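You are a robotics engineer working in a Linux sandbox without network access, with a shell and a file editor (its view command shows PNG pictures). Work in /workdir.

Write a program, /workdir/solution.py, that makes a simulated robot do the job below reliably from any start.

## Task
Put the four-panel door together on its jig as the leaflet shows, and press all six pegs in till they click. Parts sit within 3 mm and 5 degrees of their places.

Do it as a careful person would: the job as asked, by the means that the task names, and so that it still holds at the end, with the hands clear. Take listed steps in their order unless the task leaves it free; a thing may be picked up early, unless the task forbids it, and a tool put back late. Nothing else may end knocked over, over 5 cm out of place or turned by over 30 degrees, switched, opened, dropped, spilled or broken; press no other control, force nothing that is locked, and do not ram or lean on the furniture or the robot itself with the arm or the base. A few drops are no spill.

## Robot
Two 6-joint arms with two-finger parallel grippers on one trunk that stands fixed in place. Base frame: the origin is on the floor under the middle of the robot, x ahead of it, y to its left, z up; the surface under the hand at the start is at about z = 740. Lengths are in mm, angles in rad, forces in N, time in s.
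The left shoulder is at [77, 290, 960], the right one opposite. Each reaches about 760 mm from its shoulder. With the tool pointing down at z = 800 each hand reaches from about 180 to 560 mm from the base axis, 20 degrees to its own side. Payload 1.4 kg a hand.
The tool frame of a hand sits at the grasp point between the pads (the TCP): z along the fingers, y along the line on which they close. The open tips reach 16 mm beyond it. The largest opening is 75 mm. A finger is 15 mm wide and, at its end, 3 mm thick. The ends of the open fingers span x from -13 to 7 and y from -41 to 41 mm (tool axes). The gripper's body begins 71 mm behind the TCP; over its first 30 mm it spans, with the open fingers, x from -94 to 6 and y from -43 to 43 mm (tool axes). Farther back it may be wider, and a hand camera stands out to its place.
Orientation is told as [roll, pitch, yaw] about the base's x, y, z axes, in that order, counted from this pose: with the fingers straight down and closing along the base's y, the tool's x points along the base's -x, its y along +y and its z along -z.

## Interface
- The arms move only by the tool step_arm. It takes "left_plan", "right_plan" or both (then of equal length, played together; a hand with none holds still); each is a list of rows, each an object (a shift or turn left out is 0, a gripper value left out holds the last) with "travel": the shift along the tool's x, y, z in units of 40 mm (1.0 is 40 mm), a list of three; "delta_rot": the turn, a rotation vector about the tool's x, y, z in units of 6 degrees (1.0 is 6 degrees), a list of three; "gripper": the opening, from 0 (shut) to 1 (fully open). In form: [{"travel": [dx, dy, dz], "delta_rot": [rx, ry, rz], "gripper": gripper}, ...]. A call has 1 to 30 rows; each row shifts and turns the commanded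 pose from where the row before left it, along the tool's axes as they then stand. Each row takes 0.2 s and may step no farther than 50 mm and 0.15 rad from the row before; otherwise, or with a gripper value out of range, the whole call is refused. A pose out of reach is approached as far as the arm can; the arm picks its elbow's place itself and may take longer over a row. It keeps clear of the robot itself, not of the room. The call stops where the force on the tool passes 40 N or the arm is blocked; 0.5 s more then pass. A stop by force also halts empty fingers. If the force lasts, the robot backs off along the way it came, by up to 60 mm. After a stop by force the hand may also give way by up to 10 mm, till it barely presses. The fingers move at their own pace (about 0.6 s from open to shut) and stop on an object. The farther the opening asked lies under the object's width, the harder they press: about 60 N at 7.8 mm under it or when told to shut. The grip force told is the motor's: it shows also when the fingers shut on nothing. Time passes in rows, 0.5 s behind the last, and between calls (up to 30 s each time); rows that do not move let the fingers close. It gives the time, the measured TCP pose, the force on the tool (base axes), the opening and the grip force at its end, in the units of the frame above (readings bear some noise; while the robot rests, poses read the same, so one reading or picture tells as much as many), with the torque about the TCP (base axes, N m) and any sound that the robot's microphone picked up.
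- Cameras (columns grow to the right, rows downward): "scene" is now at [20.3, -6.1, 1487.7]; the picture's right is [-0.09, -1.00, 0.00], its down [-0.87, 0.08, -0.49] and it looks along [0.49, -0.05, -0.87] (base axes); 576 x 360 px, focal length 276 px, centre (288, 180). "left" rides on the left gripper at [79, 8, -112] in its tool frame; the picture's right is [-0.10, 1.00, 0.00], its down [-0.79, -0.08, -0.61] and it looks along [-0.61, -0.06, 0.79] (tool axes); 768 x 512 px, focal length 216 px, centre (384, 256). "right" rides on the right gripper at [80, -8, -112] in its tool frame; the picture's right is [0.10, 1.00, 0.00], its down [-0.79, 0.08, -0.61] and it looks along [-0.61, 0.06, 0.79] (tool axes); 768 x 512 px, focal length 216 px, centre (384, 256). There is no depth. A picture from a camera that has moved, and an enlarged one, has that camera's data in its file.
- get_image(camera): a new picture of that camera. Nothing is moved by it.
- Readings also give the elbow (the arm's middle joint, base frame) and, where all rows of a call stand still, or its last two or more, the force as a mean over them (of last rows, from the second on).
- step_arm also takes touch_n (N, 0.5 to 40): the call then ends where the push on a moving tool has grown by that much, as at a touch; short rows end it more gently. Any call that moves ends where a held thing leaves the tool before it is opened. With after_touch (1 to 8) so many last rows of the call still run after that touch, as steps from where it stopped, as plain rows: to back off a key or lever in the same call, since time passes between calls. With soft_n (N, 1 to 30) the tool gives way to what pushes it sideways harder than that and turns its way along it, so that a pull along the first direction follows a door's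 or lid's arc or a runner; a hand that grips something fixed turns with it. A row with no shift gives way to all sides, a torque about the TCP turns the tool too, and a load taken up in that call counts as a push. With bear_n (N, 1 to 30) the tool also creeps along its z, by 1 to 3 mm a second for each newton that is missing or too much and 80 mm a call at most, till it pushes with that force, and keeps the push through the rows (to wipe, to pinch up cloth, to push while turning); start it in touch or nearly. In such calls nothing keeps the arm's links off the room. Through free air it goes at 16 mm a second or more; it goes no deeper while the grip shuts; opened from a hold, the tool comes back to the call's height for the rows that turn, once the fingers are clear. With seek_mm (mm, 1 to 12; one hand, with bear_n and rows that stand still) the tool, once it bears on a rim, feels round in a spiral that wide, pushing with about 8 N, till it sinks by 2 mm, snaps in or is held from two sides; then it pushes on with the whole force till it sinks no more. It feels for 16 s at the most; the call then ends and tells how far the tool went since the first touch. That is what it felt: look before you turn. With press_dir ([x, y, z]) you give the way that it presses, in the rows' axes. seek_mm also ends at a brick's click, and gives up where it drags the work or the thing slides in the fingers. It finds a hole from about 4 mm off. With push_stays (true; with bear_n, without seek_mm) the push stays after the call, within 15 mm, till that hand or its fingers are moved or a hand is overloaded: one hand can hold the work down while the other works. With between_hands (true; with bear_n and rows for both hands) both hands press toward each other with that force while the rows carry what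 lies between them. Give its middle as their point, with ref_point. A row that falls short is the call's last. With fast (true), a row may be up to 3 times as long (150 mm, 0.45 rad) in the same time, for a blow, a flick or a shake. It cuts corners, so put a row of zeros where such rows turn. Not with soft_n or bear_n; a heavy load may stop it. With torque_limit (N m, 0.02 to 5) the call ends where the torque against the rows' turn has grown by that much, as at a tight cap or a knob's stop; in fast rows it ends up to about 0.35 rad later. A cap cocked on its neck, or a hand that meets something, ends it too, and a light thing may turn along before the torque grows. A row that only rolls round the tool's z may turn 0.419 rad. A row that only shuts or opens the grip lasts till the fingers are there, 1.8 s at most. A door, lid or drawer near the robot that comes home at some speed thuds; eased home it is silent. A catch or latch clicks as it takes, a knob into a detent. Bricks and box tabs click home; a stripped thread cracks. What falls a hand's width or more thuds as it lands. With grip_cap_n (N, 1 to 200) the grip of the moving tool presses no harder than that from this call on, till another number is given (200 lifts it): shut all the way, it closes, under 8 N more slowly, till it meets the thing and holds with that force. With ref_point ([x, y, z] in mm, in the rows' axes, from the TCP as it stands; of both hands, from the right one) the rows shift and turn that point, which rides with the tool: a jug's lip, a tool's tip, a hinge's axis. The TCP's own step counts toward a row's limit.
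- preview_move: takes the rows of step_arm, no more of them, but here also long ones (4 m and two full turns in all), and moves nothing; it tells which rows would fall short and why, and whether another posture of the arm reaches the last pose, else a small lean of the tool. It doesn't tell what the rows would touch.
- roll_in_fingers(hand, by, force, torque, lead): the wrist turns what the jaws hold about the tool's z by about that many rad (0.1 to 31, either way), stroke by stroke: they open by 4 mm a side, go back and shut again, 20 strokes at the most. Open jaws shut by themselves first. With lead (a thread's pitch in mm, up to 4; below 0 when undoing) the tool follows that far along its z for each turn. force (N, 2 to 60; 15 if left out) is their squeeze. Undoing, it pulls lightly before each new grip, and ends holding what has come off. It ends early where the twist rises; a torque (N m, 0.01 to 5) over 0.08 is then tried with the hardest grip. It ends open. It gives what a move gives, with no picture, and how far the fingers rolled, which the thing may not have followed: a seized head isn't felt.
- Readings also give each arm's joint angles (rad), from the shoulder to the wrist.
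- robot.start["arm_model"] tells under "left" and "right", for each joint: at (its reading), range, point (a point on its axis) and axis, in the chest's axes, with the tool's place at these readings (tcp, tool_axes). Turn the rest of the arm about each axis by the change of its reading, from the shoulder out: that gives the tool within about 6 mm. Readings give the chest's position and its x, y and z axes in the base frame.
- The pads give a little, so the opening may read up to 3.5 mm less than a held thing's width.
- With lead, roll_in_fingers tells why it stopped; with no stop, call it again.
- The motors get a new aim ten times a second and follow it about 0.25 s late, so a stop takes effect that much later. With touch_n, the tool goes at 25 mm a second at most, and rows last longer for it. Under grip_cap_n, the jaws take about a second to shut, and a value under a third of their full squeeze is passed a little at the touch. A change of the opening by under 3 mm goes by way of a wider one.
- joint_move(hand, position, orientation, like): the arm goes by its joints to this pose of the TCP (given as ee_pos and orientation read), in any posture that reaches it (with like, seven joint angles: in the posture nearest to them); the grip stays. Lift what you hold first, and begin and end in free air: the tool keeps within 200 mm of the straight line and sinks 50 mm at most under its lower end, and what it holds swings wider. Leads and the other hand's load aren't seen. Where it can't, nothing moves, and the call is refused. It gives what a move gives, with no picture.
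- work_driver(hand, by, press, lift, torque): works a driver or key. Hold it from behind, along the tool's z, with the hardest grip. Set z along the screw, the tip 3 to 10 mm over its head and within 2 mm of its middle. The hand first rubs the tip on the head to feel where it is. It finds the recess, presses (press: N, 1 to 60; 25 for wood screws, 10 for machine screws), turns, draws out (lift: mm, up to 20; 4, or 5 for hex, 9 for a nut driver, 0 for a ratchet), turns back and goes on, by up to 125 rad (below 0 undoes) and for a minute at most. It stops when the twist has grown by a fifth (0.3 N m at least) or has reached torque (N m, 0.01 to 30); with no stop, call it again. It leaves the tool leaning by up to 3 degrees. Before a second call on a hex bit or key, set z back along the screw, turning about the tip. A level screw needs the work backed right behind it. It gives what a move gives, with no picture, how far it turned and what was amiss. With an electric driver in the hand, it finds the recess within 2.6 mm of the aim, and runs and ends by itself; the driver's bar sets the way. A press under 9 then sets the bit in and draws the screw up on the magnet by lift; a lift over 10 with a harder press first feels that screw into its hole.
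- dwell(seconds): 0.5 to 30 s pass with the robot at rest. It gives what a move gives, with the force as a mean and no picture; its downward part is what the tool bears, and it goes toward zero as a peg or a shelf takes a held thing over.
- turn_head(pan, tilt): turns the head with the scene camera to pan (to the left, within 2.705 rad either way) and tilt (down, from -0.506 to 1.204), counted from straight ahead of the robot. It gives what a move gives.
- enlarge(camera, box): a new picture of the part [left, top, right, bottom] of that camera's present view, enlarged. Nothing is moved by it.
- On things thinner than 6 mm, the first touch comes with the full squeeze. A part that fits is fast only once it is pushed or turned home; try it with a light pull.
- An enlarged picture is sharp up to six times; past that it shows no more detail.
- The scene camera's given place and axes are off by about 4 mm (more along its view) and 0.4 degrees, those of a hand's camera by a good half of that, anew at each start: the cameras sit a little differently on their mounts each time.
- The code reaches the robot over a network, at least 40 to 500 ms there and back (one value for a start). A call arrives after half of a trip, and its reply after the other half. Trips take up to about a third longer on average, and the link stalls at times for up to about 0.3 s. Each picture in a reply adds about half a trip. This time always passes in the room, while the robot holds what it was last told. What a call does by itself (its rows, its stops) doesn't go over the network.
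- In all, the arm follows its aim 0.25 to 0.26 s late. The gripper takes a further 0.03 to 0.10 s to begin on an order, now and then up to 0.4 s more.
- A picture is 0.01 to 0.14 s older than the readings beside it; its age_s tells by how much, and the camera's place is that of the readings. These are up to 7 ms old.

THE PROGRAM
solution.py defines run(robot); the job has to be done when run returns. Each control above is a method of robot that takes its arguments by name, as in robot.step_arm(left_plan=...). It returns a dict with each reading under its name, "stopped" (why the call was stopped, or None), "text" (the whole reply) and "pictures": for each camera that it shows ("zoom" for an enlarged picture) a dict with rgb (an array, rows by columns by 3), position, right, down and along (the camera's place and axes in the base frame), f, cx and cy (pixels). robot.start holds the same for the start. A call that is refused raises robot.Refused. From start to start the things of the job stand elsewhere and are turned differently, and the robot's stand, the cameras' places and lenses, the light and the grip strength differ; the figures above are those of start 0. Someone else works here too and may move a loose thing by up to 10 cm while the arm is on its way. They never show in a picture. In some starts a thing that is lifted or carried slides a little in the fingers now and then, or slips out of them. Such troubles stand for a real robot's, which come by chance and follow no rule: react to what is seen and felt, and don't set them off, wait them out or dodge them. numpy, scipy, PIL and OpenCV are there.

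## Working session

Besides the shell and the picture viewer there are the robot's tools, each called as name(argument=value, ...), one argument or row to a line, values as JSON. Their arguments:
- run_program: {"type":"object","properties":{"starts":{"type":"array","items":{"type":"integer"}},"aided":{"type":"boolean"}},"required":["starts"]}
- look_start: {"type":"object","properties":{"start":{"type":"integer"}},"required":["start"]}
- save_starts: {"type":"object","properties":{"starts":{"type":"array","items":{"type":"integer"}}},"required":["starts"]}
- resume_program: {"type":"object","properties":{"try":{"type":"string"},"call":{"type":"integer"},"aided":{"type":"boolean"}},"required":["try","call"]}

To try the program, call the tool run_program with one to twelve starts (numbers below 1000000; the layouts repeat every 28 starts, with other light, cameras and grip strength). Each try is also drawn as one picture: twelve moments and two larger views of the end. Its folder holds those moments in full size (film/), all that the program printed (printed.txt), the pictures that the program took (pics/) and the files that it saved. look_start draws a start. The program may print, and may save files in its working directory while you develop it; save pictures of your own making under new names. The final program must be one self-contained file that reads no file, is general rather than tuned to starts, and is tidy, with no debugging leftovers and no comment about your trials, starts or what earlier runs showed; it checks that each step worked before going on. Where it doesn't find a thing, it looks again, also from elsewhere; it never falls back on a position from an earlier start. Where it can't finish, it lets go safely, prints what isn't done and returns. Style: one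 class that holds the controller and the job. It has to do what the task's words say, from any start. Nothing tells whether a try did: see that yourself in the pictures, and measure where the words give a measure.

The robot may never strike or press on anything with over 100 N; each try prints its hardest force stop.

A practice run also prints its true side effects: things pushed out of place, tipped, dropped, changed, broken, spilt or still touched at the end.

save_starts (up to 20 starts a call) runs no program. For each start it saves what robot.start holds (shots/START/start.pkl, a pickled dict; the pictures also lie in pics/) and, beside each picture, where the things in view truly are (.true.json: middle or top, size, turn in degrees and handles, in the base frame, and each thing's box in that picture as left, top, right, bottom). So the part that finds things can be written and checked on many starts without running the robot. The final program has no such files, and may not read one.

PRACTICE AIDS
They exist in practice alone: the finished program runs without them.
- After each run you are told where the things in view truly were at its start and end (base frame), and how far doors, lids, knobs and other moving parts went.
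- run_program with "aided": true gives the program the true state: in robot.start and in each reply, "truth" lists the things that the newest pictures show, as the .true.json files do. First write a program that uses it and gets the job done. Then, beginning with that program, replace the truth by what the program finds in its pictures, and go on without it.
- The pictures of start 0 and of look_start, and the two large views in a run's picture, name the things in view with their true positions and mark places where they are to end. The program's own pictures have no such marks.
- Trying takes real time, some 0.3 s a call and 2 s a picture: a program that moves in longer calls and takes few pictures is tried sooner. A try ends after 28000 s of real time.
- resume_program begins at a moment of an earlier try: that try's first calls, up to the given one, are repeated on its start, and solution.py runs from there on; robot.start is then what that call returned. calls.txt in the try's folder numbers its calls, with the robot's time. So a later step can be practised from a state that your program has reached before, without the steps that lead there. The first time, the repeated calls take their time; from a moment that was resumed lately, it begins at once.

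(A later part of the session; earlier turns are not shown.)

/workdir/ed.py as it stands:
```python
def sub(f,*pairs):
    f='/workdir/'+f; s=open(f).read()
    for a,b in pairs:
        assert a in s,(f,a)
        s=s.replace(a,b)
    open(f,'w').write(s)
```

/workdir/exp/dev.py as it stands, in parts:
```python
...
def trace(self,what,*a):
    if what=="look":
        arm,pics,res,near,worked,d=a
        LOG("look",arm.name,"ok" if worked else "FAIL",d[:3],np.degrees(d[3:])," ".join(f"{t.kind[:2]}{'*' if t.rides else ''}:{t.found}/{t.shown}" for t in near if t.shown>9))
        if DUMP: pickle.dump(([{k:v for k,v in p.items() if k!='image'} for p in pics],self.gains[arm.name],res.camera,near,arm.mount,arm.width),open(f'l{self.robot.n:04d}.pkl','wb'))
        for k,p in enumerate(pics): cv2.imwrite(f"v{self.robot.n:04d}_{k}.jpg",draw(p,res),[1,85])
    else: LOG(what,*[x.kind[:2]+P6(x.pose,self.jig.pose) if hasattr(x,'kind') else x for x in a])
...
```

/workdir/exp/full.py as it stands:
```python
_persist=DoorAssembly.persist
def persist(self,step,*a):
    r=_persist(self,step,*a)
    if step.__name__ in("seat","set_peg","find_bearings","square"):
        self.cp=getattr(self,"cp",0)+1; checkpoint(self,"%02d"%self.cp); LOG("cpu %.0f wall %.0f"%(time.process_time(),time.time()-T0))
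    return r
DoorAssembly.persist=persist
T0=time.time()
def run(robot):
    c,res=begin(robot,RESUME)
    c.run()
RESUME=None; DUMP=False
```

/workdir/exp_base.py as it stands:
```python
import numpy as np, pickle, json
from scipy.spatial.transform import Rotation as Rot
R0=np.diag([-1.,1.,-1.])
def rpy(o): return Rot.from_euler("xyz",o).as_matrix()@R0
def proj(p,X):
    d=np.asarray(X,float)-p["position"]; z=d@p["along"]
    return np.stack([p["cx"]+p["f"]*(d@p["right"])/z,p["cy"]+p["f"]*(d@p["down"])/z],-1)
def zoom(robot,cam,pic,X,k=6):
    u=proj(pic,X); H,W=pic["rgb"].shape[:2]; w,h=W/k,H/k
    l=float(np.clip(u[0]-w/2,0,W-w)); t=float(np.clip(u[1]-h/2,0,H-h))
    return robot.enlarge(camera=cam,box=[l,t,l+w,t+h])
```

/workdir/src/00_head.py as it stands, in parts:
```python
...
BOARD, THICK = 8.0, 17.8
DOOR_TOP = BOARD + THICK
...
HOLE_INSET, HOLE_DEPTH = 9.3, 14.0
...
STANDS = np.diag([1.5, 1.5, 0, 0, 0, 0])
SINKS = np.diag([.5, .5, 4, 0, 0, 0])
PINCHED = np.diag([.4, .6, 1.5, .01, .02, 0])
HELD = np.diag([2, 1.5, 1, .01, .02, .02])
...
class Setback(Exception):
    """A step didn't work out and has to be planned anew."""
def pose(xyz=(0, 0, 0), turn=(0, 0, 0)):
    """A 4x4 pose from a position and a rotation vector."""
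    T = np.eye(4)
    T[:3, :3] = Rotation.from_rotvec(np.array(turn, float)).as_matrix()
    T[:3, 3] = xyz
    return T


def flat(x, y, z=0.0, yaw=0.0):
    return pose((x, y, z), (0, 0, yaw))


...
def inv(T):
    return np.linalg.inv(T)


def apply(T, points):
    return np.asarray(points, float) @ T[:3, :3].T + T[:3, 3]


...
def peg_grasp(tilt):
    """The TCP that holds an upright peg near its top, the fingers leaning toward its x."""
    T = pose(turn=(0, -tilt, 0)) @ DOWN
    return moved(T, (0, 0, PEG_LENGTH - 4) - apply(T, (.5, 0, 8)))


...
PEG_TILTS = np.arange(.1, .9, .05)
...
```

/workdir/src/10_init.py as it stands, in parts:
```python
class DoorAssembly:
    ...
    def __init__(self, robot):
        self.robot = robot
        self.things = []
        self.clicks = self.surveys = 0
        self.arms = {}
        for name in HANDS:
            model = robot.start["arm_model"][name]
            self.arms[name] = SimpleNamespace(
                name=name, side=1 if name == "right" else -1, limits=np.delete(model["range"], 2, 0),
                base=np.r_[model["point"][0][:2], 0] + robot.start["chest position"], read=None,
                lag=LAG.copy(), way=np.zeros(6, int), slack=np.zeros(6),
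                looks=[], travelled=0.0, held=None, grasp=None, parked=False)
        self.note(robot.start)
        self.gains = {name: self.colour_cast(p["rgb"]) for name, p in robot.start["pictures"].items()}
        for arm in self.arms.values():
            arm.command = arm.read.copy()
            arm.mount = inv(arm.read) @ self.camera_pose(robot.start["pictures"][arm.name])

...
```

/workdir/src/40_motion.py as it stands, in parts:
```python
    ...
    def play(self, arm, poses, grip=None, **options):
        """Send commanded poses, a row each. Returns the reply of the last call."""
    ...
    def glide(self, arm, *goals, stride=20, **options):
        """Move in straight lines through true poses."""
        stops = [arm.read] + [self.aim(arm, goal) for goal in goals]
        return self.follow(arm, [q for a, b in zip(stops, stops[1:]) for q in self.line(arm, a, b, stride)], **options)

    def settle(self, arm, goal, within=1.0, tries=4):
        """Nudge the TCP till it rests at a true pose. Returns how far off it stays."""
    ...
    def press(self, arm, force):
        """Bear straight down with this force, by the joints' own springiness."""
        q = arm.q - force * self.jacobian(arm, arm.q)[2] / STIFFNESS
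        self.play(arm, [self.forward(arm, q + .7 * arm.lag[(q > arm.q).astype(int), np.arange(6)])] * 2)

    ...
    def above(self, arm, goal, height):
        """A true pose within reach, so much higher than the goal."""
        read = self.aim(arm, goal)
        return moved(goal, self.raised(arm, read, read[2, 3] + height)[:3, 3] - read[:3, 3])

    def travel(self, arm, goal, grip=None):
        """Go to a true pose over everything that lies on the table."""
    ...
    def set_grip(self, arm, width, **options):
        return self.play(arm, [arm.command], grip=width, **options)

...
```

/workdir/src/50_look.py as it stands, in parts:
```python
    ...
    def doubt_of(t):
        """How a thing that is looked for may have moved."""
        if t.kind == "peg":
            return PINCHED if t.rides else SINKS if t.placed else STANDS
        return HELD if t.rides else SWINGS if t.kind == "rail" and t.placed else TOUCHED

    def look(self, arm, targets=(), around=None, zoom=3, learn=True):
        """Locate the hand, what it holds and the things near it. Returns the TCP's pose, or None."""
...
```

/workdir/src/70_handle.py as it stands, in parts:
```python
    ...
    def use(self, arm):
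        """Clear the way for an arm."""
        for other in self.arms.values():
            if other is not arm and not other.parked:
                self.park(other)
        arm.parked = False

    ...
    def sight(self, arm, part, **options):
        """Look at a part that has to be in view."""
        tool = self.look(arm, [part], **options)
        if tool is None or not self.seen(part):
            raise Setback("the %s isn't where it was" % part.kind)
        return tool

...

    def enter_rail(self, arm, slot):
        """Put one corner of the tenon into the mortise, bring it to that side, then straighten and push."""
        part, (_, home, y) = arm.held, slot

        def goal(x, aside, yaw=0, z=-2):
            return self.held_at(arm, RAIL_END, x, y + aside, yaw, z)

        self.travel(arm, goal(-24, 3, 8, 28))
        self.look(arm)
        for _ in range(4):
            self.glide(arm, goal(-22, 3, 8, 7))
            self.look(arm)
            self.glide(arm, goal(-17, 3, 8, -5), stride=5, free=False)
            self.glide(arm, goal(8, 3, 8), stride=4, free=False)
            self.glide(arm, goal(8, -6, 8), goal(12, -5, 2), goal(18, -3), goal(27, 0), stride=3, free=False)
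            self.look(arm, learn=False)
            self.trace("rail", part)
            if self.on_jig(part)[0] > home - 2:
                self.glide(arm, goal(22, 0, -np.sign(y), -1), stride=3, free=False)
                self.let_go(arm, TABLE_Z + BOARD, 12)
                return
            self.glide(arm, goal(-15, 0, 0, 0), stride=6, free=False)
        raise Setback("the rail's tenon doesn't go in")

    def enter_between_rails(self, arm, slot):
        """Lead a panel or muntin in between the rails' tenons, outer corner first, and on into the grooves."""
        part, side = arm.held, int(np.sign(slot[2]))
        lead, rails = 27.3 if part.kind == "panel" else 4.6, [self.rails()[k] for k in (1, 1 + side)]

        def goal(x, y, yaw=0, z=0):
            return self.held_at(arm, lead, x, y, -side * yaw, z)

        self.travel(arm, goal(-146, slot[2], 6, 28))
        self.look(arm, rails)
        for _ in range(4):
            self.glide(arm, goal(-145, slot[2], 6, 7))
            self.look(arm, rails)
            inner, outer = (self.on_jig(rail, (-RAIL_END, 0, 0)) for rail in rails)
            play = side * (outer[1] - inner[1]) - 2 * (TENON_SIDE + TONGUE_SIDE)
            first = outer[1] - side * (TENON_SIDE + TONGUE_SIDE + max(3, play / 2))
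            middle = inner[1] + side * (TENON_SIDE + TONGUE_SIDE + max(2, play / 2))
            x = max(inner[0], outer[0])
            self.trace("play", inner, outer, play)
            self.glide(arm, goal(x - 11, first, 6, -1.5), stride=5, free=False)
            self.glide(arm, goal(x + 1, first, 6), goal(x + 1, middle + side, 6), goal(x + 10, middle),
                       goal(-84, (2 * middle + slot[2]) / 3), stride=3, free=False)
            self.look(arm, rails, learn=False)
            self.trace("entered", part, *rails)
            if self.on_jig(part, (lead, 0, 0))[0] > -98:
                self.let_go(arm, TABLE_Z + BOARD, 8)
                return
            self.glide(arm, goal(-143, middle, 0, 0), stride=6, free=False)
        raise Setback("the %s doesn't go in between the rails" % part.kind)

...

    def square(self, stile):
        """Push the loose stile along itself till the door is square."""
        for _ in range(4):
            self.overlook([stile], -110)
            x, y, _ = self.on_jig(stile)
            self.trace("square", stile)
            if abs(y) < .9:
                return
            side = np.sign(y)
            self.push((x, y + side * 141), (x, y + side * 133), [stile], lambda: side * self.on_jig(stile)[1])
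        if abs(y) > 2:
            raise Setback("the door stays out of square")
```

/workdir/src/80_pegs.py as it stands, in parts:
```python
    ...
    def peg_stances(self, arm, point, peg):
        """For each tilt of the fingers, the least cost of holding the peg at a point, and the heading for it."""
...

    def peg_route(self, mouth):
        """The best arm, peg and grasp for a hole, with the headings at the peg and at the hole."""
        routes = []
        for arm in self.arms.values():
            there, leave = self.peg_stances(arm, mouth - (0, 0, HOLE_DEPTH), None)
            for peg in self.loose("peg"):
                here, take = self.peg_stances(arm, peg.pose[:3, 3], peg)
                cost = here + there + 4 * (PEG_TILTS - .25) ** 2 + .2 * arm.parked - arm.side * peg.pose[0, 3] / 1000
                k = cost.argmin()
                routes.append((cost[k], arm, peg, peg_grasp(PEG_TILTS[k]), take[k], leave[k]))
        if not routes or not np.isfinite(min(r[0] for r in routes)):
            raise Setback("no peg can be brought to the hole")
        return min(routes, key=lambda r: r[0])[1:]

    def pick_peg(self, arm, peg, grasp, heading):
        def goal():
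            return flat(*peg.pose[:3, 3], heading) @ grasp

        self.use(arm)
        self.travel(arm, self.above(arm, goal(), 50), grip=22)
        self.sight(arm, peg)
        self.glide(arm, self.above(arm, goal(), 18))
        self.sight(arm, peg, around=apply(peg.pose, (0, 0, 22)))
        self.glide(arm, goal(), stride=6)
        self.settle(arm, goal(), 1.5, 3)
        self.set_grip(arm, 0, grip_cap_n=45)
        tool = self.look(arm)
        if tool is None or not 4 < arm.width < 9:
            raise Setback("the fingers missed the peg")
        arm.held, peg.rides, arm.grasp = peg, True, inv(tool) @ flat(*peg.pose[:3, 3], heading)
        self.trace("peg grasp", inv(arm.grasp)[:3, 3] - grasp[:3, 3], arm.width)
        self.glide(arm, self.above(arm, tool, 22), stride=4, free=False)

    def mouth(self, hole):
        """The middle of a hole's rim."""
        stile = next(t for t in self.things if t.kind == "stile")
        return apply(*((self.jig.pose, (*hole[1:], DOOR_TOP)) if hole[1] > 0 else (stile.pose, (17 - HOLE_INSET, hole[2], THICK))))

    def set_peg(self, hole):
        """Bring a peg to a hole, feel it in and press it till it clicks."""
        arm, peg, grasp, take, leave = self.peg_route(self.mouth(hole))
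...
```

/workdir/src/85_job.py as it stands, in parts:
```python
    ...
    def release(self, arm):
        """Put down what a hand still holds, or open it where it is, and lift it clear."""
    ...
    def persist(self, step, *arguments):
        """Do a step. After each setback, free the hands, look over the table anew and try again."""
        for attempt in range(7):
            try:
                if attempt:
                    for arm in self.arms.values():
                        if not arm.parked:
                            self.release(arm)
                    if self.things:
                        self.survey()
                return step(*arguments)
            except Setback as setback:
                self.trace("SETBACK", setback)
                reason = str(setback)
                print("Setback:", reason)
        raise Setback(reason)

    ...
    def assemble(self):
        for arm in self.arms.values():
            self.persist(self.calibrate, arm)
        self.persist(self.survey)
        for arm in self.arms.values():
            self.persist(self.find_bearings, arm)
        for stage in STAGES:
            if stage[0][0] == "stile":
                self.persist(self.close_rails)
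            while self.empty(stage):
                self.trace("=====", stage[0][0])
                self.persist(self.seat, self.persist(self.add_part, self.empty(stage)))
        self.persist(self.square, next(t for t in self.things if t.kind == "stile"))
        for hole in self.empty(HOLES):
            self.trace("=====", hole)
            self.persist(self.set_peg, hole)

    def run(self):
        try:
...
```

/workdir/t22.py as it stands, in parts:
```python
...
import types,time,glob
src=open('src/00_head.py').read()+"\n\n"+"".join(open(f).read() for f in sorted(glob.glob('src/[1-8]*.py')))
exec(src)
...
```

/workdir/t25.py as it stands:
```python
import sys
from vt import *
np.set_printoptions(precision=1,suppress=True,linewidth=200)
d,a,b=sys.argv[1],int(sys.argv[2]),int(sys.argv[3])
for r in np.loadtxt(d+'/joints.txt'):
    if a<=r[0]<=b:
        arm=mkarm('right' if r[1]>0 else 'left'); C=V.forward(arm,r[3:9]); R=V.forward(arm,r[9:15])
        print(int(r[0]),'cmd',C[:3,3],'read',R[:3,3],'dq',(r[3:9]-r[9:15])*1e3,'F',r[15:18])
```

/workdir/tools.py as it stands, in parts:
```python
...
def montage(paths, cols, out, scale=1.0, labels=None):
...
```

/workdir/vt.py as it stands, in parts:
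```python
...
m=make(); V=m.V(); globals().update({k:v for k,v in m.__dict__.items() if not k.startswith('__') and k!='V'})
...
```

```bash
cd /workdir && python3 t25.py runs/031_start36 259 272; awk '$1>=259 && $1<=267 {print $1,$10,$11,$12,$13,$14,$15}' runs/031_start36/joints.txt;  python3 t25.py runs/031_start54 209 222; awk '$1>=209 && $1<=217 {print $1,$10,$11,$12,$13,$14,$15}' runs/031_start54/joints.txt; python3 - <<'EOF'
from tools import *
f=['runs/031_start36/v0263_0.jpg','runs/031_start36/v0267_0.jpg','runs/031_start54/v0214_0.jpg','runs/031_start54/v0217_0.jpg']
montage(f,2,'tmp/m.png',1,[x[-11:] for x in f[:6]])
EOF
```

```text
260 cmd [387.4 174.9 791.9] read [388.6 173.7 796.6] dq [ -7.5  11.8  10.6 -20.8  -9.8  -9.4] F [-0.7  0.2  0.7]
262 cmd [386.8 175.8 769.3] read [388.8 174.5 773.9] dq [ -8.7  11.7  12.7 -22.  -12.9  -8. ] F [-0.1 -0.4  0. ]
264 cmd [388.5 183.9 760.7] read [388.2 179.3 769. ] dq [-11.   23.4   1.4 -21.4   6.6 -11.6] F [-0.2 -0.7  1.3]
266 cmd [447.8 177.4 764.4] read [415.4 177.2 773.1] dq [  -0.7   25.4  -16.8 -139.4   16.2    9.3] F [-6.8  1.   6.9]
268 cmd [391.6 178.7 769.7] read [392.8 178.6 769.4] dq [  2.9 -10.4  14.4 -12.1   7.    7.9] F [ 1.1 -0.1 -0.5]
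269 cmd [387.7 172.5 771.6] read [387.7 173.  774.2] dq [ 3.9 11.4 -9.3  4.1  5.9 -7.5] F [-1.7  0.2  0. ]
271 cmd [395.8 180.9 763.8] read [392.6 178.5 768.9] dq [ -9.1  17.8  -1.8 -24.2  -3.5  -9.6] F [-0.2 -0.5  1.2]
272 cmd [447.3 176.8 764.2] read [415.4 176.9 772.6] dq [  -0.3   32.1  -29.5 -120.9   14.8    7.5] F [-7.6  0.6  6. ]
260 0.09618 0.53326 2.0319 0.58163 1.25004 1.62363
262 0.09413 0.59926 2.04079 0.51122 1.25099 1.61555
264 0.07166 0.61782 2.0461 0.4947 1.23132 1.59046
266 0.07432 0.73353 1.80296 0.73146 1.23487 1.69509
209 cmd [ 307.5 -268.4  763.6] read [ 307.1 -267.6  762.8] dq [ 0.5 -2.8 -2.   4.8  5.7 -0.7] F [-1.1  0.3  0.1]
211 cmd [399.5  81.2 796. ] read [404.3  81.6 807.2] dq [  4.2  16.3  13.  -12.   -8.2  -7.8] F [-0.9  1.3 -0.4]
213 cmd [404.   77.  772.8] read [405.4  78.6 780.1] dq [ -1.6  11.1   8.  -10.4  -4.9  -0.6] F [-2.  -1.9 -1.4]
215 cmd [410.2  85.5 771.8] read [410.7  85.  777.5] dq [-1.1 14.  -4.  -6.4 -5.7  9.5] F [-1.4 -2.1 -0.3]
216 cmd [464.8  79.2 773.2] read [441.9  81.1 778.1] dq [-18.8  36.2 -50.2 -33.3  36.4 -22.2] F [-6.1 -2.7  0. ]
218 cmd [406.3  83.4 778.7] read [410.7  83.5 777. ] dq [  7.6 -14.3  20.4  -5.3   6.8  10.9] F [1.7 2.1 0.7]
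219 cmd [405.8  81.2 785.4] read [404.4  79.2 777.6] dq [  4.9 -15.9  -0.2   1.4  14.5   5.8] F [0.4 0.7 0.2]
221 cmd [406.3  82.6 771.9] read [408.1  83.4 779.9] dq [  6.4  28.9 -25.8  20.8  13.5  -7.1] F [-2.1 -1.9  0.5]
222 cmd [464.6  79.6 773.4] read [442.1  82.  780.2] dq [-19.3  24.  -18.5 -55.3  35.2 -23.1] F [-4.3 -0.9  1.9]
209 0.14 0.2213 2.59624 -0.00633 1.57645 -0.03312
211 0.83142 0.94466 1.12806 0.77376 1.40042 -0.62805
213 0.82594 0.98822 1.15596 0.71485 1.39822 -0.63949
215 0.82555 1.01463 1.11815 0.71059 1.39576 -0.63283
216 0.76259 1.26711 0.60922 1.07541 1.31358 -0.80216
```

View /workdir/tmp/m.png

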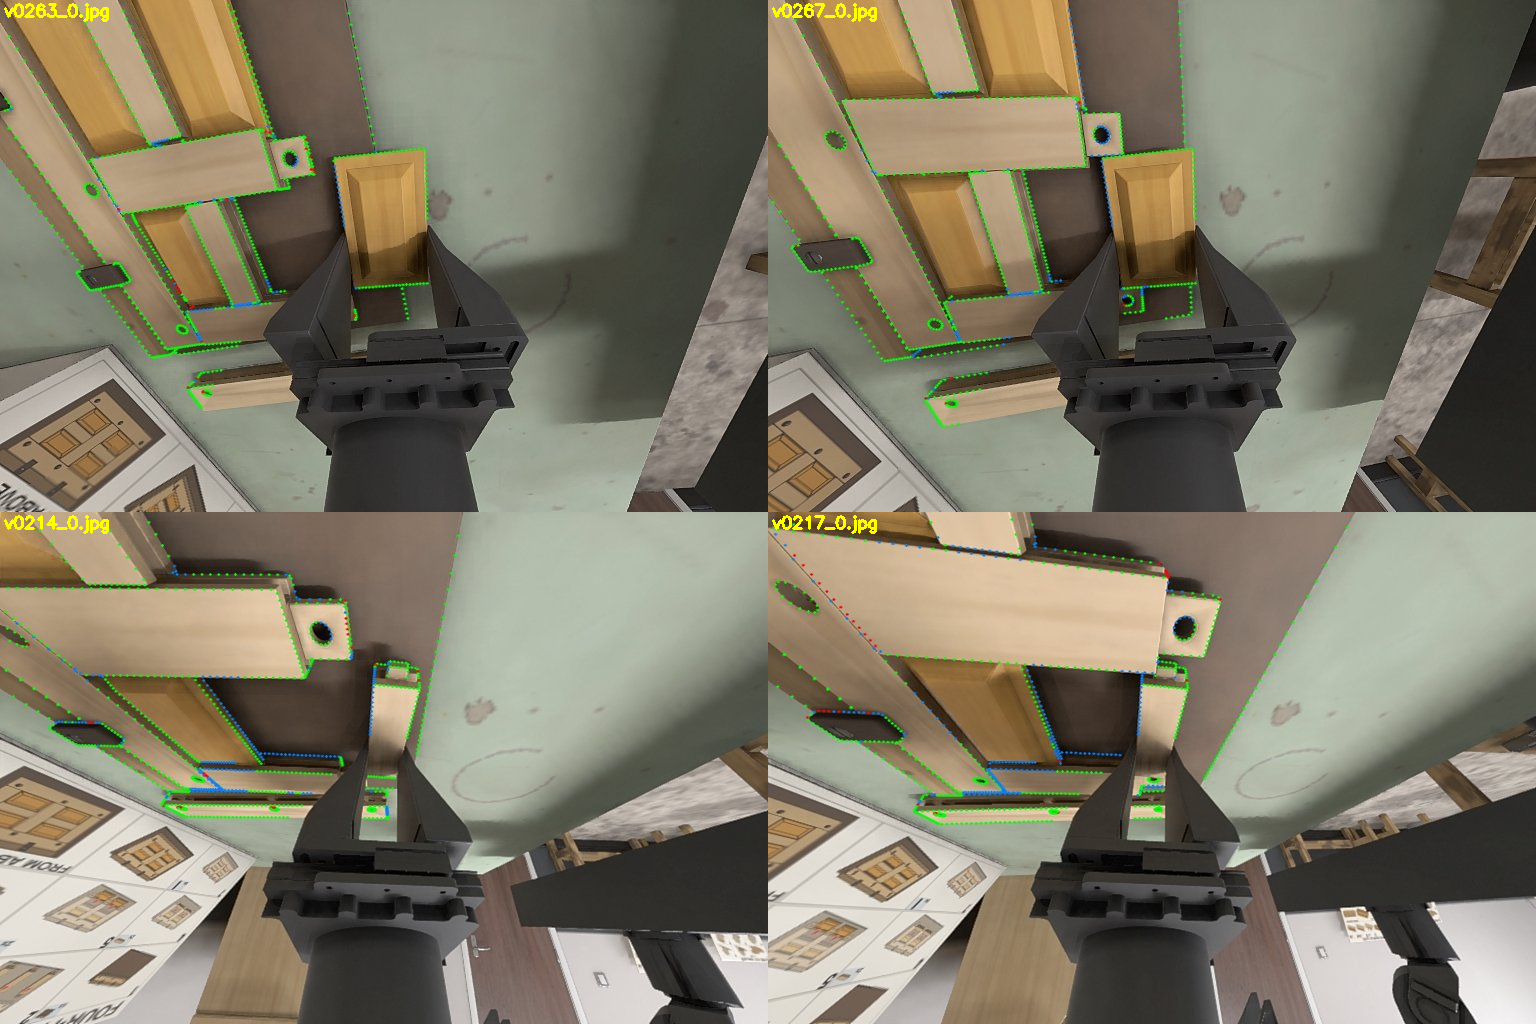

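```bash
cd /workdir && python3 - <<'EOF'
from ed import sub
sub('src/70_handle.py',('''        for _ in range(4):
            self.glide(arm, goal(-145, slot[2], 6, 7))''','''        for low in (0, -2, -4, -6):
            self.glide(arm, goal(-145, slot[2], 6, 7))'''),
('''            self.glide(arm, goal(x - 11, first, 6, -1.5), stride=5, free=False)
            self.glide(arm, goal(x + 1, first, 6), goal(x + 1, middle + side, 6), goal(x + 10, middle),
                       goal(-84, (2 * middle + slot[2]) / 3), stride=3, free=False)
''','''            self.glide(arm, goal(x - 11, first, 6, low - 1.5), stride=5, free=False)
            self.glide(arm, goal(x + 1, first, 6, low), goal(x + 1, middle + side, 6, low), goal(x + 10, middle, 0, low - 1.5),
                       goal(-84, (2 * middle + slot[2]) / 3, 0, low - 1.5), stride=3, free=False)
'''),
('''        for _ in range(4):
            self.glide(arm, goal(-22, 3, 8, 7))
            self.look(arm)
            self.glide(arm, goal(-17, 3, 8, -5), stride=5, free=False)
            self.glide(arm, goal(8, 3, 8), stride=4, free=False)
            self.glide(arm, goal(8, -6, 8), goal(12, -5, 2), goal(18, -3), goal(27, 0), stride=3, free=False)
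''','''        for low in (-2, -4, -2, -6):
            self.glide(arm, goal(-22, 3, 8, 7))
            self.look(arm)
            self.glide(arm, goal(-17, 3, 8, low - 3), stride=5, free=False)
            self.glide(arm, goal(8, 3, 8, low), stride=4, free=False)
            self.glide(arm, goal(8, -6, 8, low), goal(12, -5, 2, low), goal(18, -3), goal(27, 0), stride=3, free=False)
'''))
s=open('src/80_pegs.py').read()
i=s.index("    def peg_route(")
s=s[:i]+'''    def peg_route(self, mouth):
        """The best arm, peg and grasp for a hole, with the headings at the peg and at the hole."""
        routes = []
        begun = [peg for peg in self.loose("peg") if np.linalg.norm(peg.pose[:2, 3] - mouth[:2]) < 8]
        for arm in self.arms.values():
            there, leave = self.peg_stances(arm, mouth - (0, 0, HOLE_DEPTH), begun[0] if begun else None)
            for peg in begun or self.loose("peg"):
                here, take = self.peg_stances(arm, peg.pose[:3, 3], peg)
                cost = here + there + 4 * (PEG_TILTS - .25) ** 2 + .2 * arm.parked - arm.side * peg.pose[0, 3] / 1000
                k = cost.argmin()
                routes.append((cost[k], arm, peg, peg_grasp(PEG_TILTS[k]), take[k], leave[k]))
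        if not routes or not np.isfinite(min(r[0] for r in routes)):
            raise Setback("no peg can be brought to the hole")
        return min(routes, key=lambda r: r[0])[1:]

    def draw_peg(self, arm, peg, grasp, heading):
        """Grip a standing peg and pull lightly. Returns whether it came out."""
        def goal():
            return flat(*peg.pose[:3, 3], heading) @ grasp

        self.use(arm)
        self.travel(arm, self.above(arm, goal(), 50), grip=22)
        self.sight(arm, peg)
        self.glide(arm, self.above(arm, goal(), 18))
        self.sight(arm, peg, around=apply(peg.pose, (0, 0, 22)))
        self.glide(arm, goal(), stride=6)
        self.settle(arm, goal(), 1.8, 6)
        self.set_grip(arm, 0, grip_cap_n=45)
        tool = self.look(arm)
        if tool is None or not 4 < arm.width < 9:
            raise Setback("the fingers missed the peg")
        arm.held, peg.rides, arm.grasp = peg, True, inv(tool) @ flat(*peg.pose[:3, 3], heading)
        self.trace("peg grasp", inv(arm.grasp)[:3, 3] - grasp[:3, 3], arm.width)
        self.glide(arm, self.above(arm, tool, 22), stride=4, free=False)
        self.trace("peg drawn", self.tool(arm)[2, 3] - tool[2, 3], arm.force)
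        return self.tool(arm)[2, 3] > tool[2, 3] + 9

    def mouth(self, hole):
        """The middle of a hole's rim."""
        if hole[1] > 0:
            return apply(self.jig.pose, (*hole[1:], DOOR_TOP))
        return apply(self.stile().pose, (17 - HOLE_INSET, hole[2], THICK))

    def sink_peg(self, arm, hole, heading):
        """Feel the held peg into a hole and press it down. Returns whether it clicked."""
        peg, clicks = arm.held, self.clicks

        def goal(x, y, z):
            return flat(*self.mouth(hole), heading) @ flat(x, y, z) @ inv(arm.grasp)

        self.use(arm)
        self.travel(arm, goal(0, 0, 20))
        self.sight(arm, peg, around=self.mouth(hole) + (0, 0, 22), zoom=4)
        self.trace("peg grasp", arm.grasp[:3, 3], arm.grasp[:3, 2], arm.width)
        for x, y in ((0, 0), (-1, 0), (-2.5, 0), (2.5, 0), (0, 2), (0, -2), (-5, 0), (5, 0)):
            self.glide(arm, goal(x, y, 5), stride=5, free=False)
            self.look(arm, [self.stile()] * (hole[1] < 0), around=self.mouth(hole))
            self.settle(arm, goal(x, y, 4), 1, 2)
            self.glide(arm, goal(x, y, -HOLE_DEPTH), stride=2.5, free=False)
            self.look(arm, learn=False)
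            self.trace("peg at", x, y, peg.pose[:3, 3] - self.mouth(hole), arm.force, self.stile())
            if peg.pose[2, 3] < self.mouth(hole)[2] - 3.5:
                break
        else:
            raise Setback("the peg doesn't find its hole")
        for force in (8, 12, 16, 20, 24):
            if self.clicks == clicks:
                self.press(arm, force)
                self.trace("pressed", force, arm.force)
        return self.clicks > clicks

    def set_peg(self, hole):
        """Bring a peg to a hole and press it till it clicks. One that stays silent is tried with a pull."""
        for _ in range(4):
            arm = next((arm for arm in self.arms.values() if arm.held), None)
            loose = True
            if arm is None:
                arm, peg, grasp, take, arm.heading = self.peg_route(self.mouth(hole))
                self.trace("peg route", arm.name, peg.pose[:3, 3], grasp[:3, 2], take, arm.heading)
                in_door = np.linalg.norm(peg.pose[:2, 3] - self.mouth(hole)[:2]) < 8
                loose = self.draw_peg(arm, peg, grasp, take) or not in_door
            fast = not loose or self.sink_peg(arm, hole, arm.heading)
            peg = arm.held
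            self.play(arm, [arm.read])
            self.set_grip(arm, 18)
            peg.pose, peg.rides, arm.held = flat(*self.mouth(hole) - (0, 0, HOLE_DEPTH)), False, None
            peg.placed = hole if fast else None
            self.glide(arm, self.above(arm, self.tool(arm), 25), stride=6, free=False)
            if fast:
                return
            self.trace("NO CLICK")
        raise Setback("the peg doesn't click")
'''
open('src/80_pegs.py','w').write(s)
sub('src/70_handle.py',('''    def enter_rail(''','''    def stile(self):
        return next(t for t in self.things if t.kind == "stile")

    def enter_rail('''),('''    def square(self, stile):
        """Push the loose stile along itself till the door is square."""
''','''    def square(self, within):
        """Push the loose stile along itself till the door is square within so many mm."""
        stile = self.stile()
'''),('abs(y) < .9','abs(y) < within'))
sub('src/10_init.py',('grasp=None, parked','grasp=None, heading=0.0, parked'))
sub('src/85_job.py',('''        self.persist(self.square, next(t for t in self.things if t.kind == "stile"))
''','''        self.persist(self.square, 1.5)
'''),('''            self.persist(self.set_peg, hole)
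''','''            self.persist(self.set_peg, hole)
        self.persist(self.square, 1.2)
'''),('''                        if not arm.parked:
                            self.release(arm)
''','''                        if not arm.parked and not (arm.held and arm.held.kind == "peg" and arm.width > 2.5):
                            self.release(arm)
'''))
sub('src/50_look.py',('return PINCHED if t.rides else SINKS if t.placed else STANDS','return PINCHED if t.rides else STANDS'))
sub('src/00_head.py',('SINKS = np.diag([.5, .5, 4, 0, 0, 0])\n',''))
EOF
python3 build.py exp/full.py; (sleep 600; top -b -n 1 | head -25 > tmp/top.txt) > /dev/null 2>&1 &
```

```text
(no output)
```

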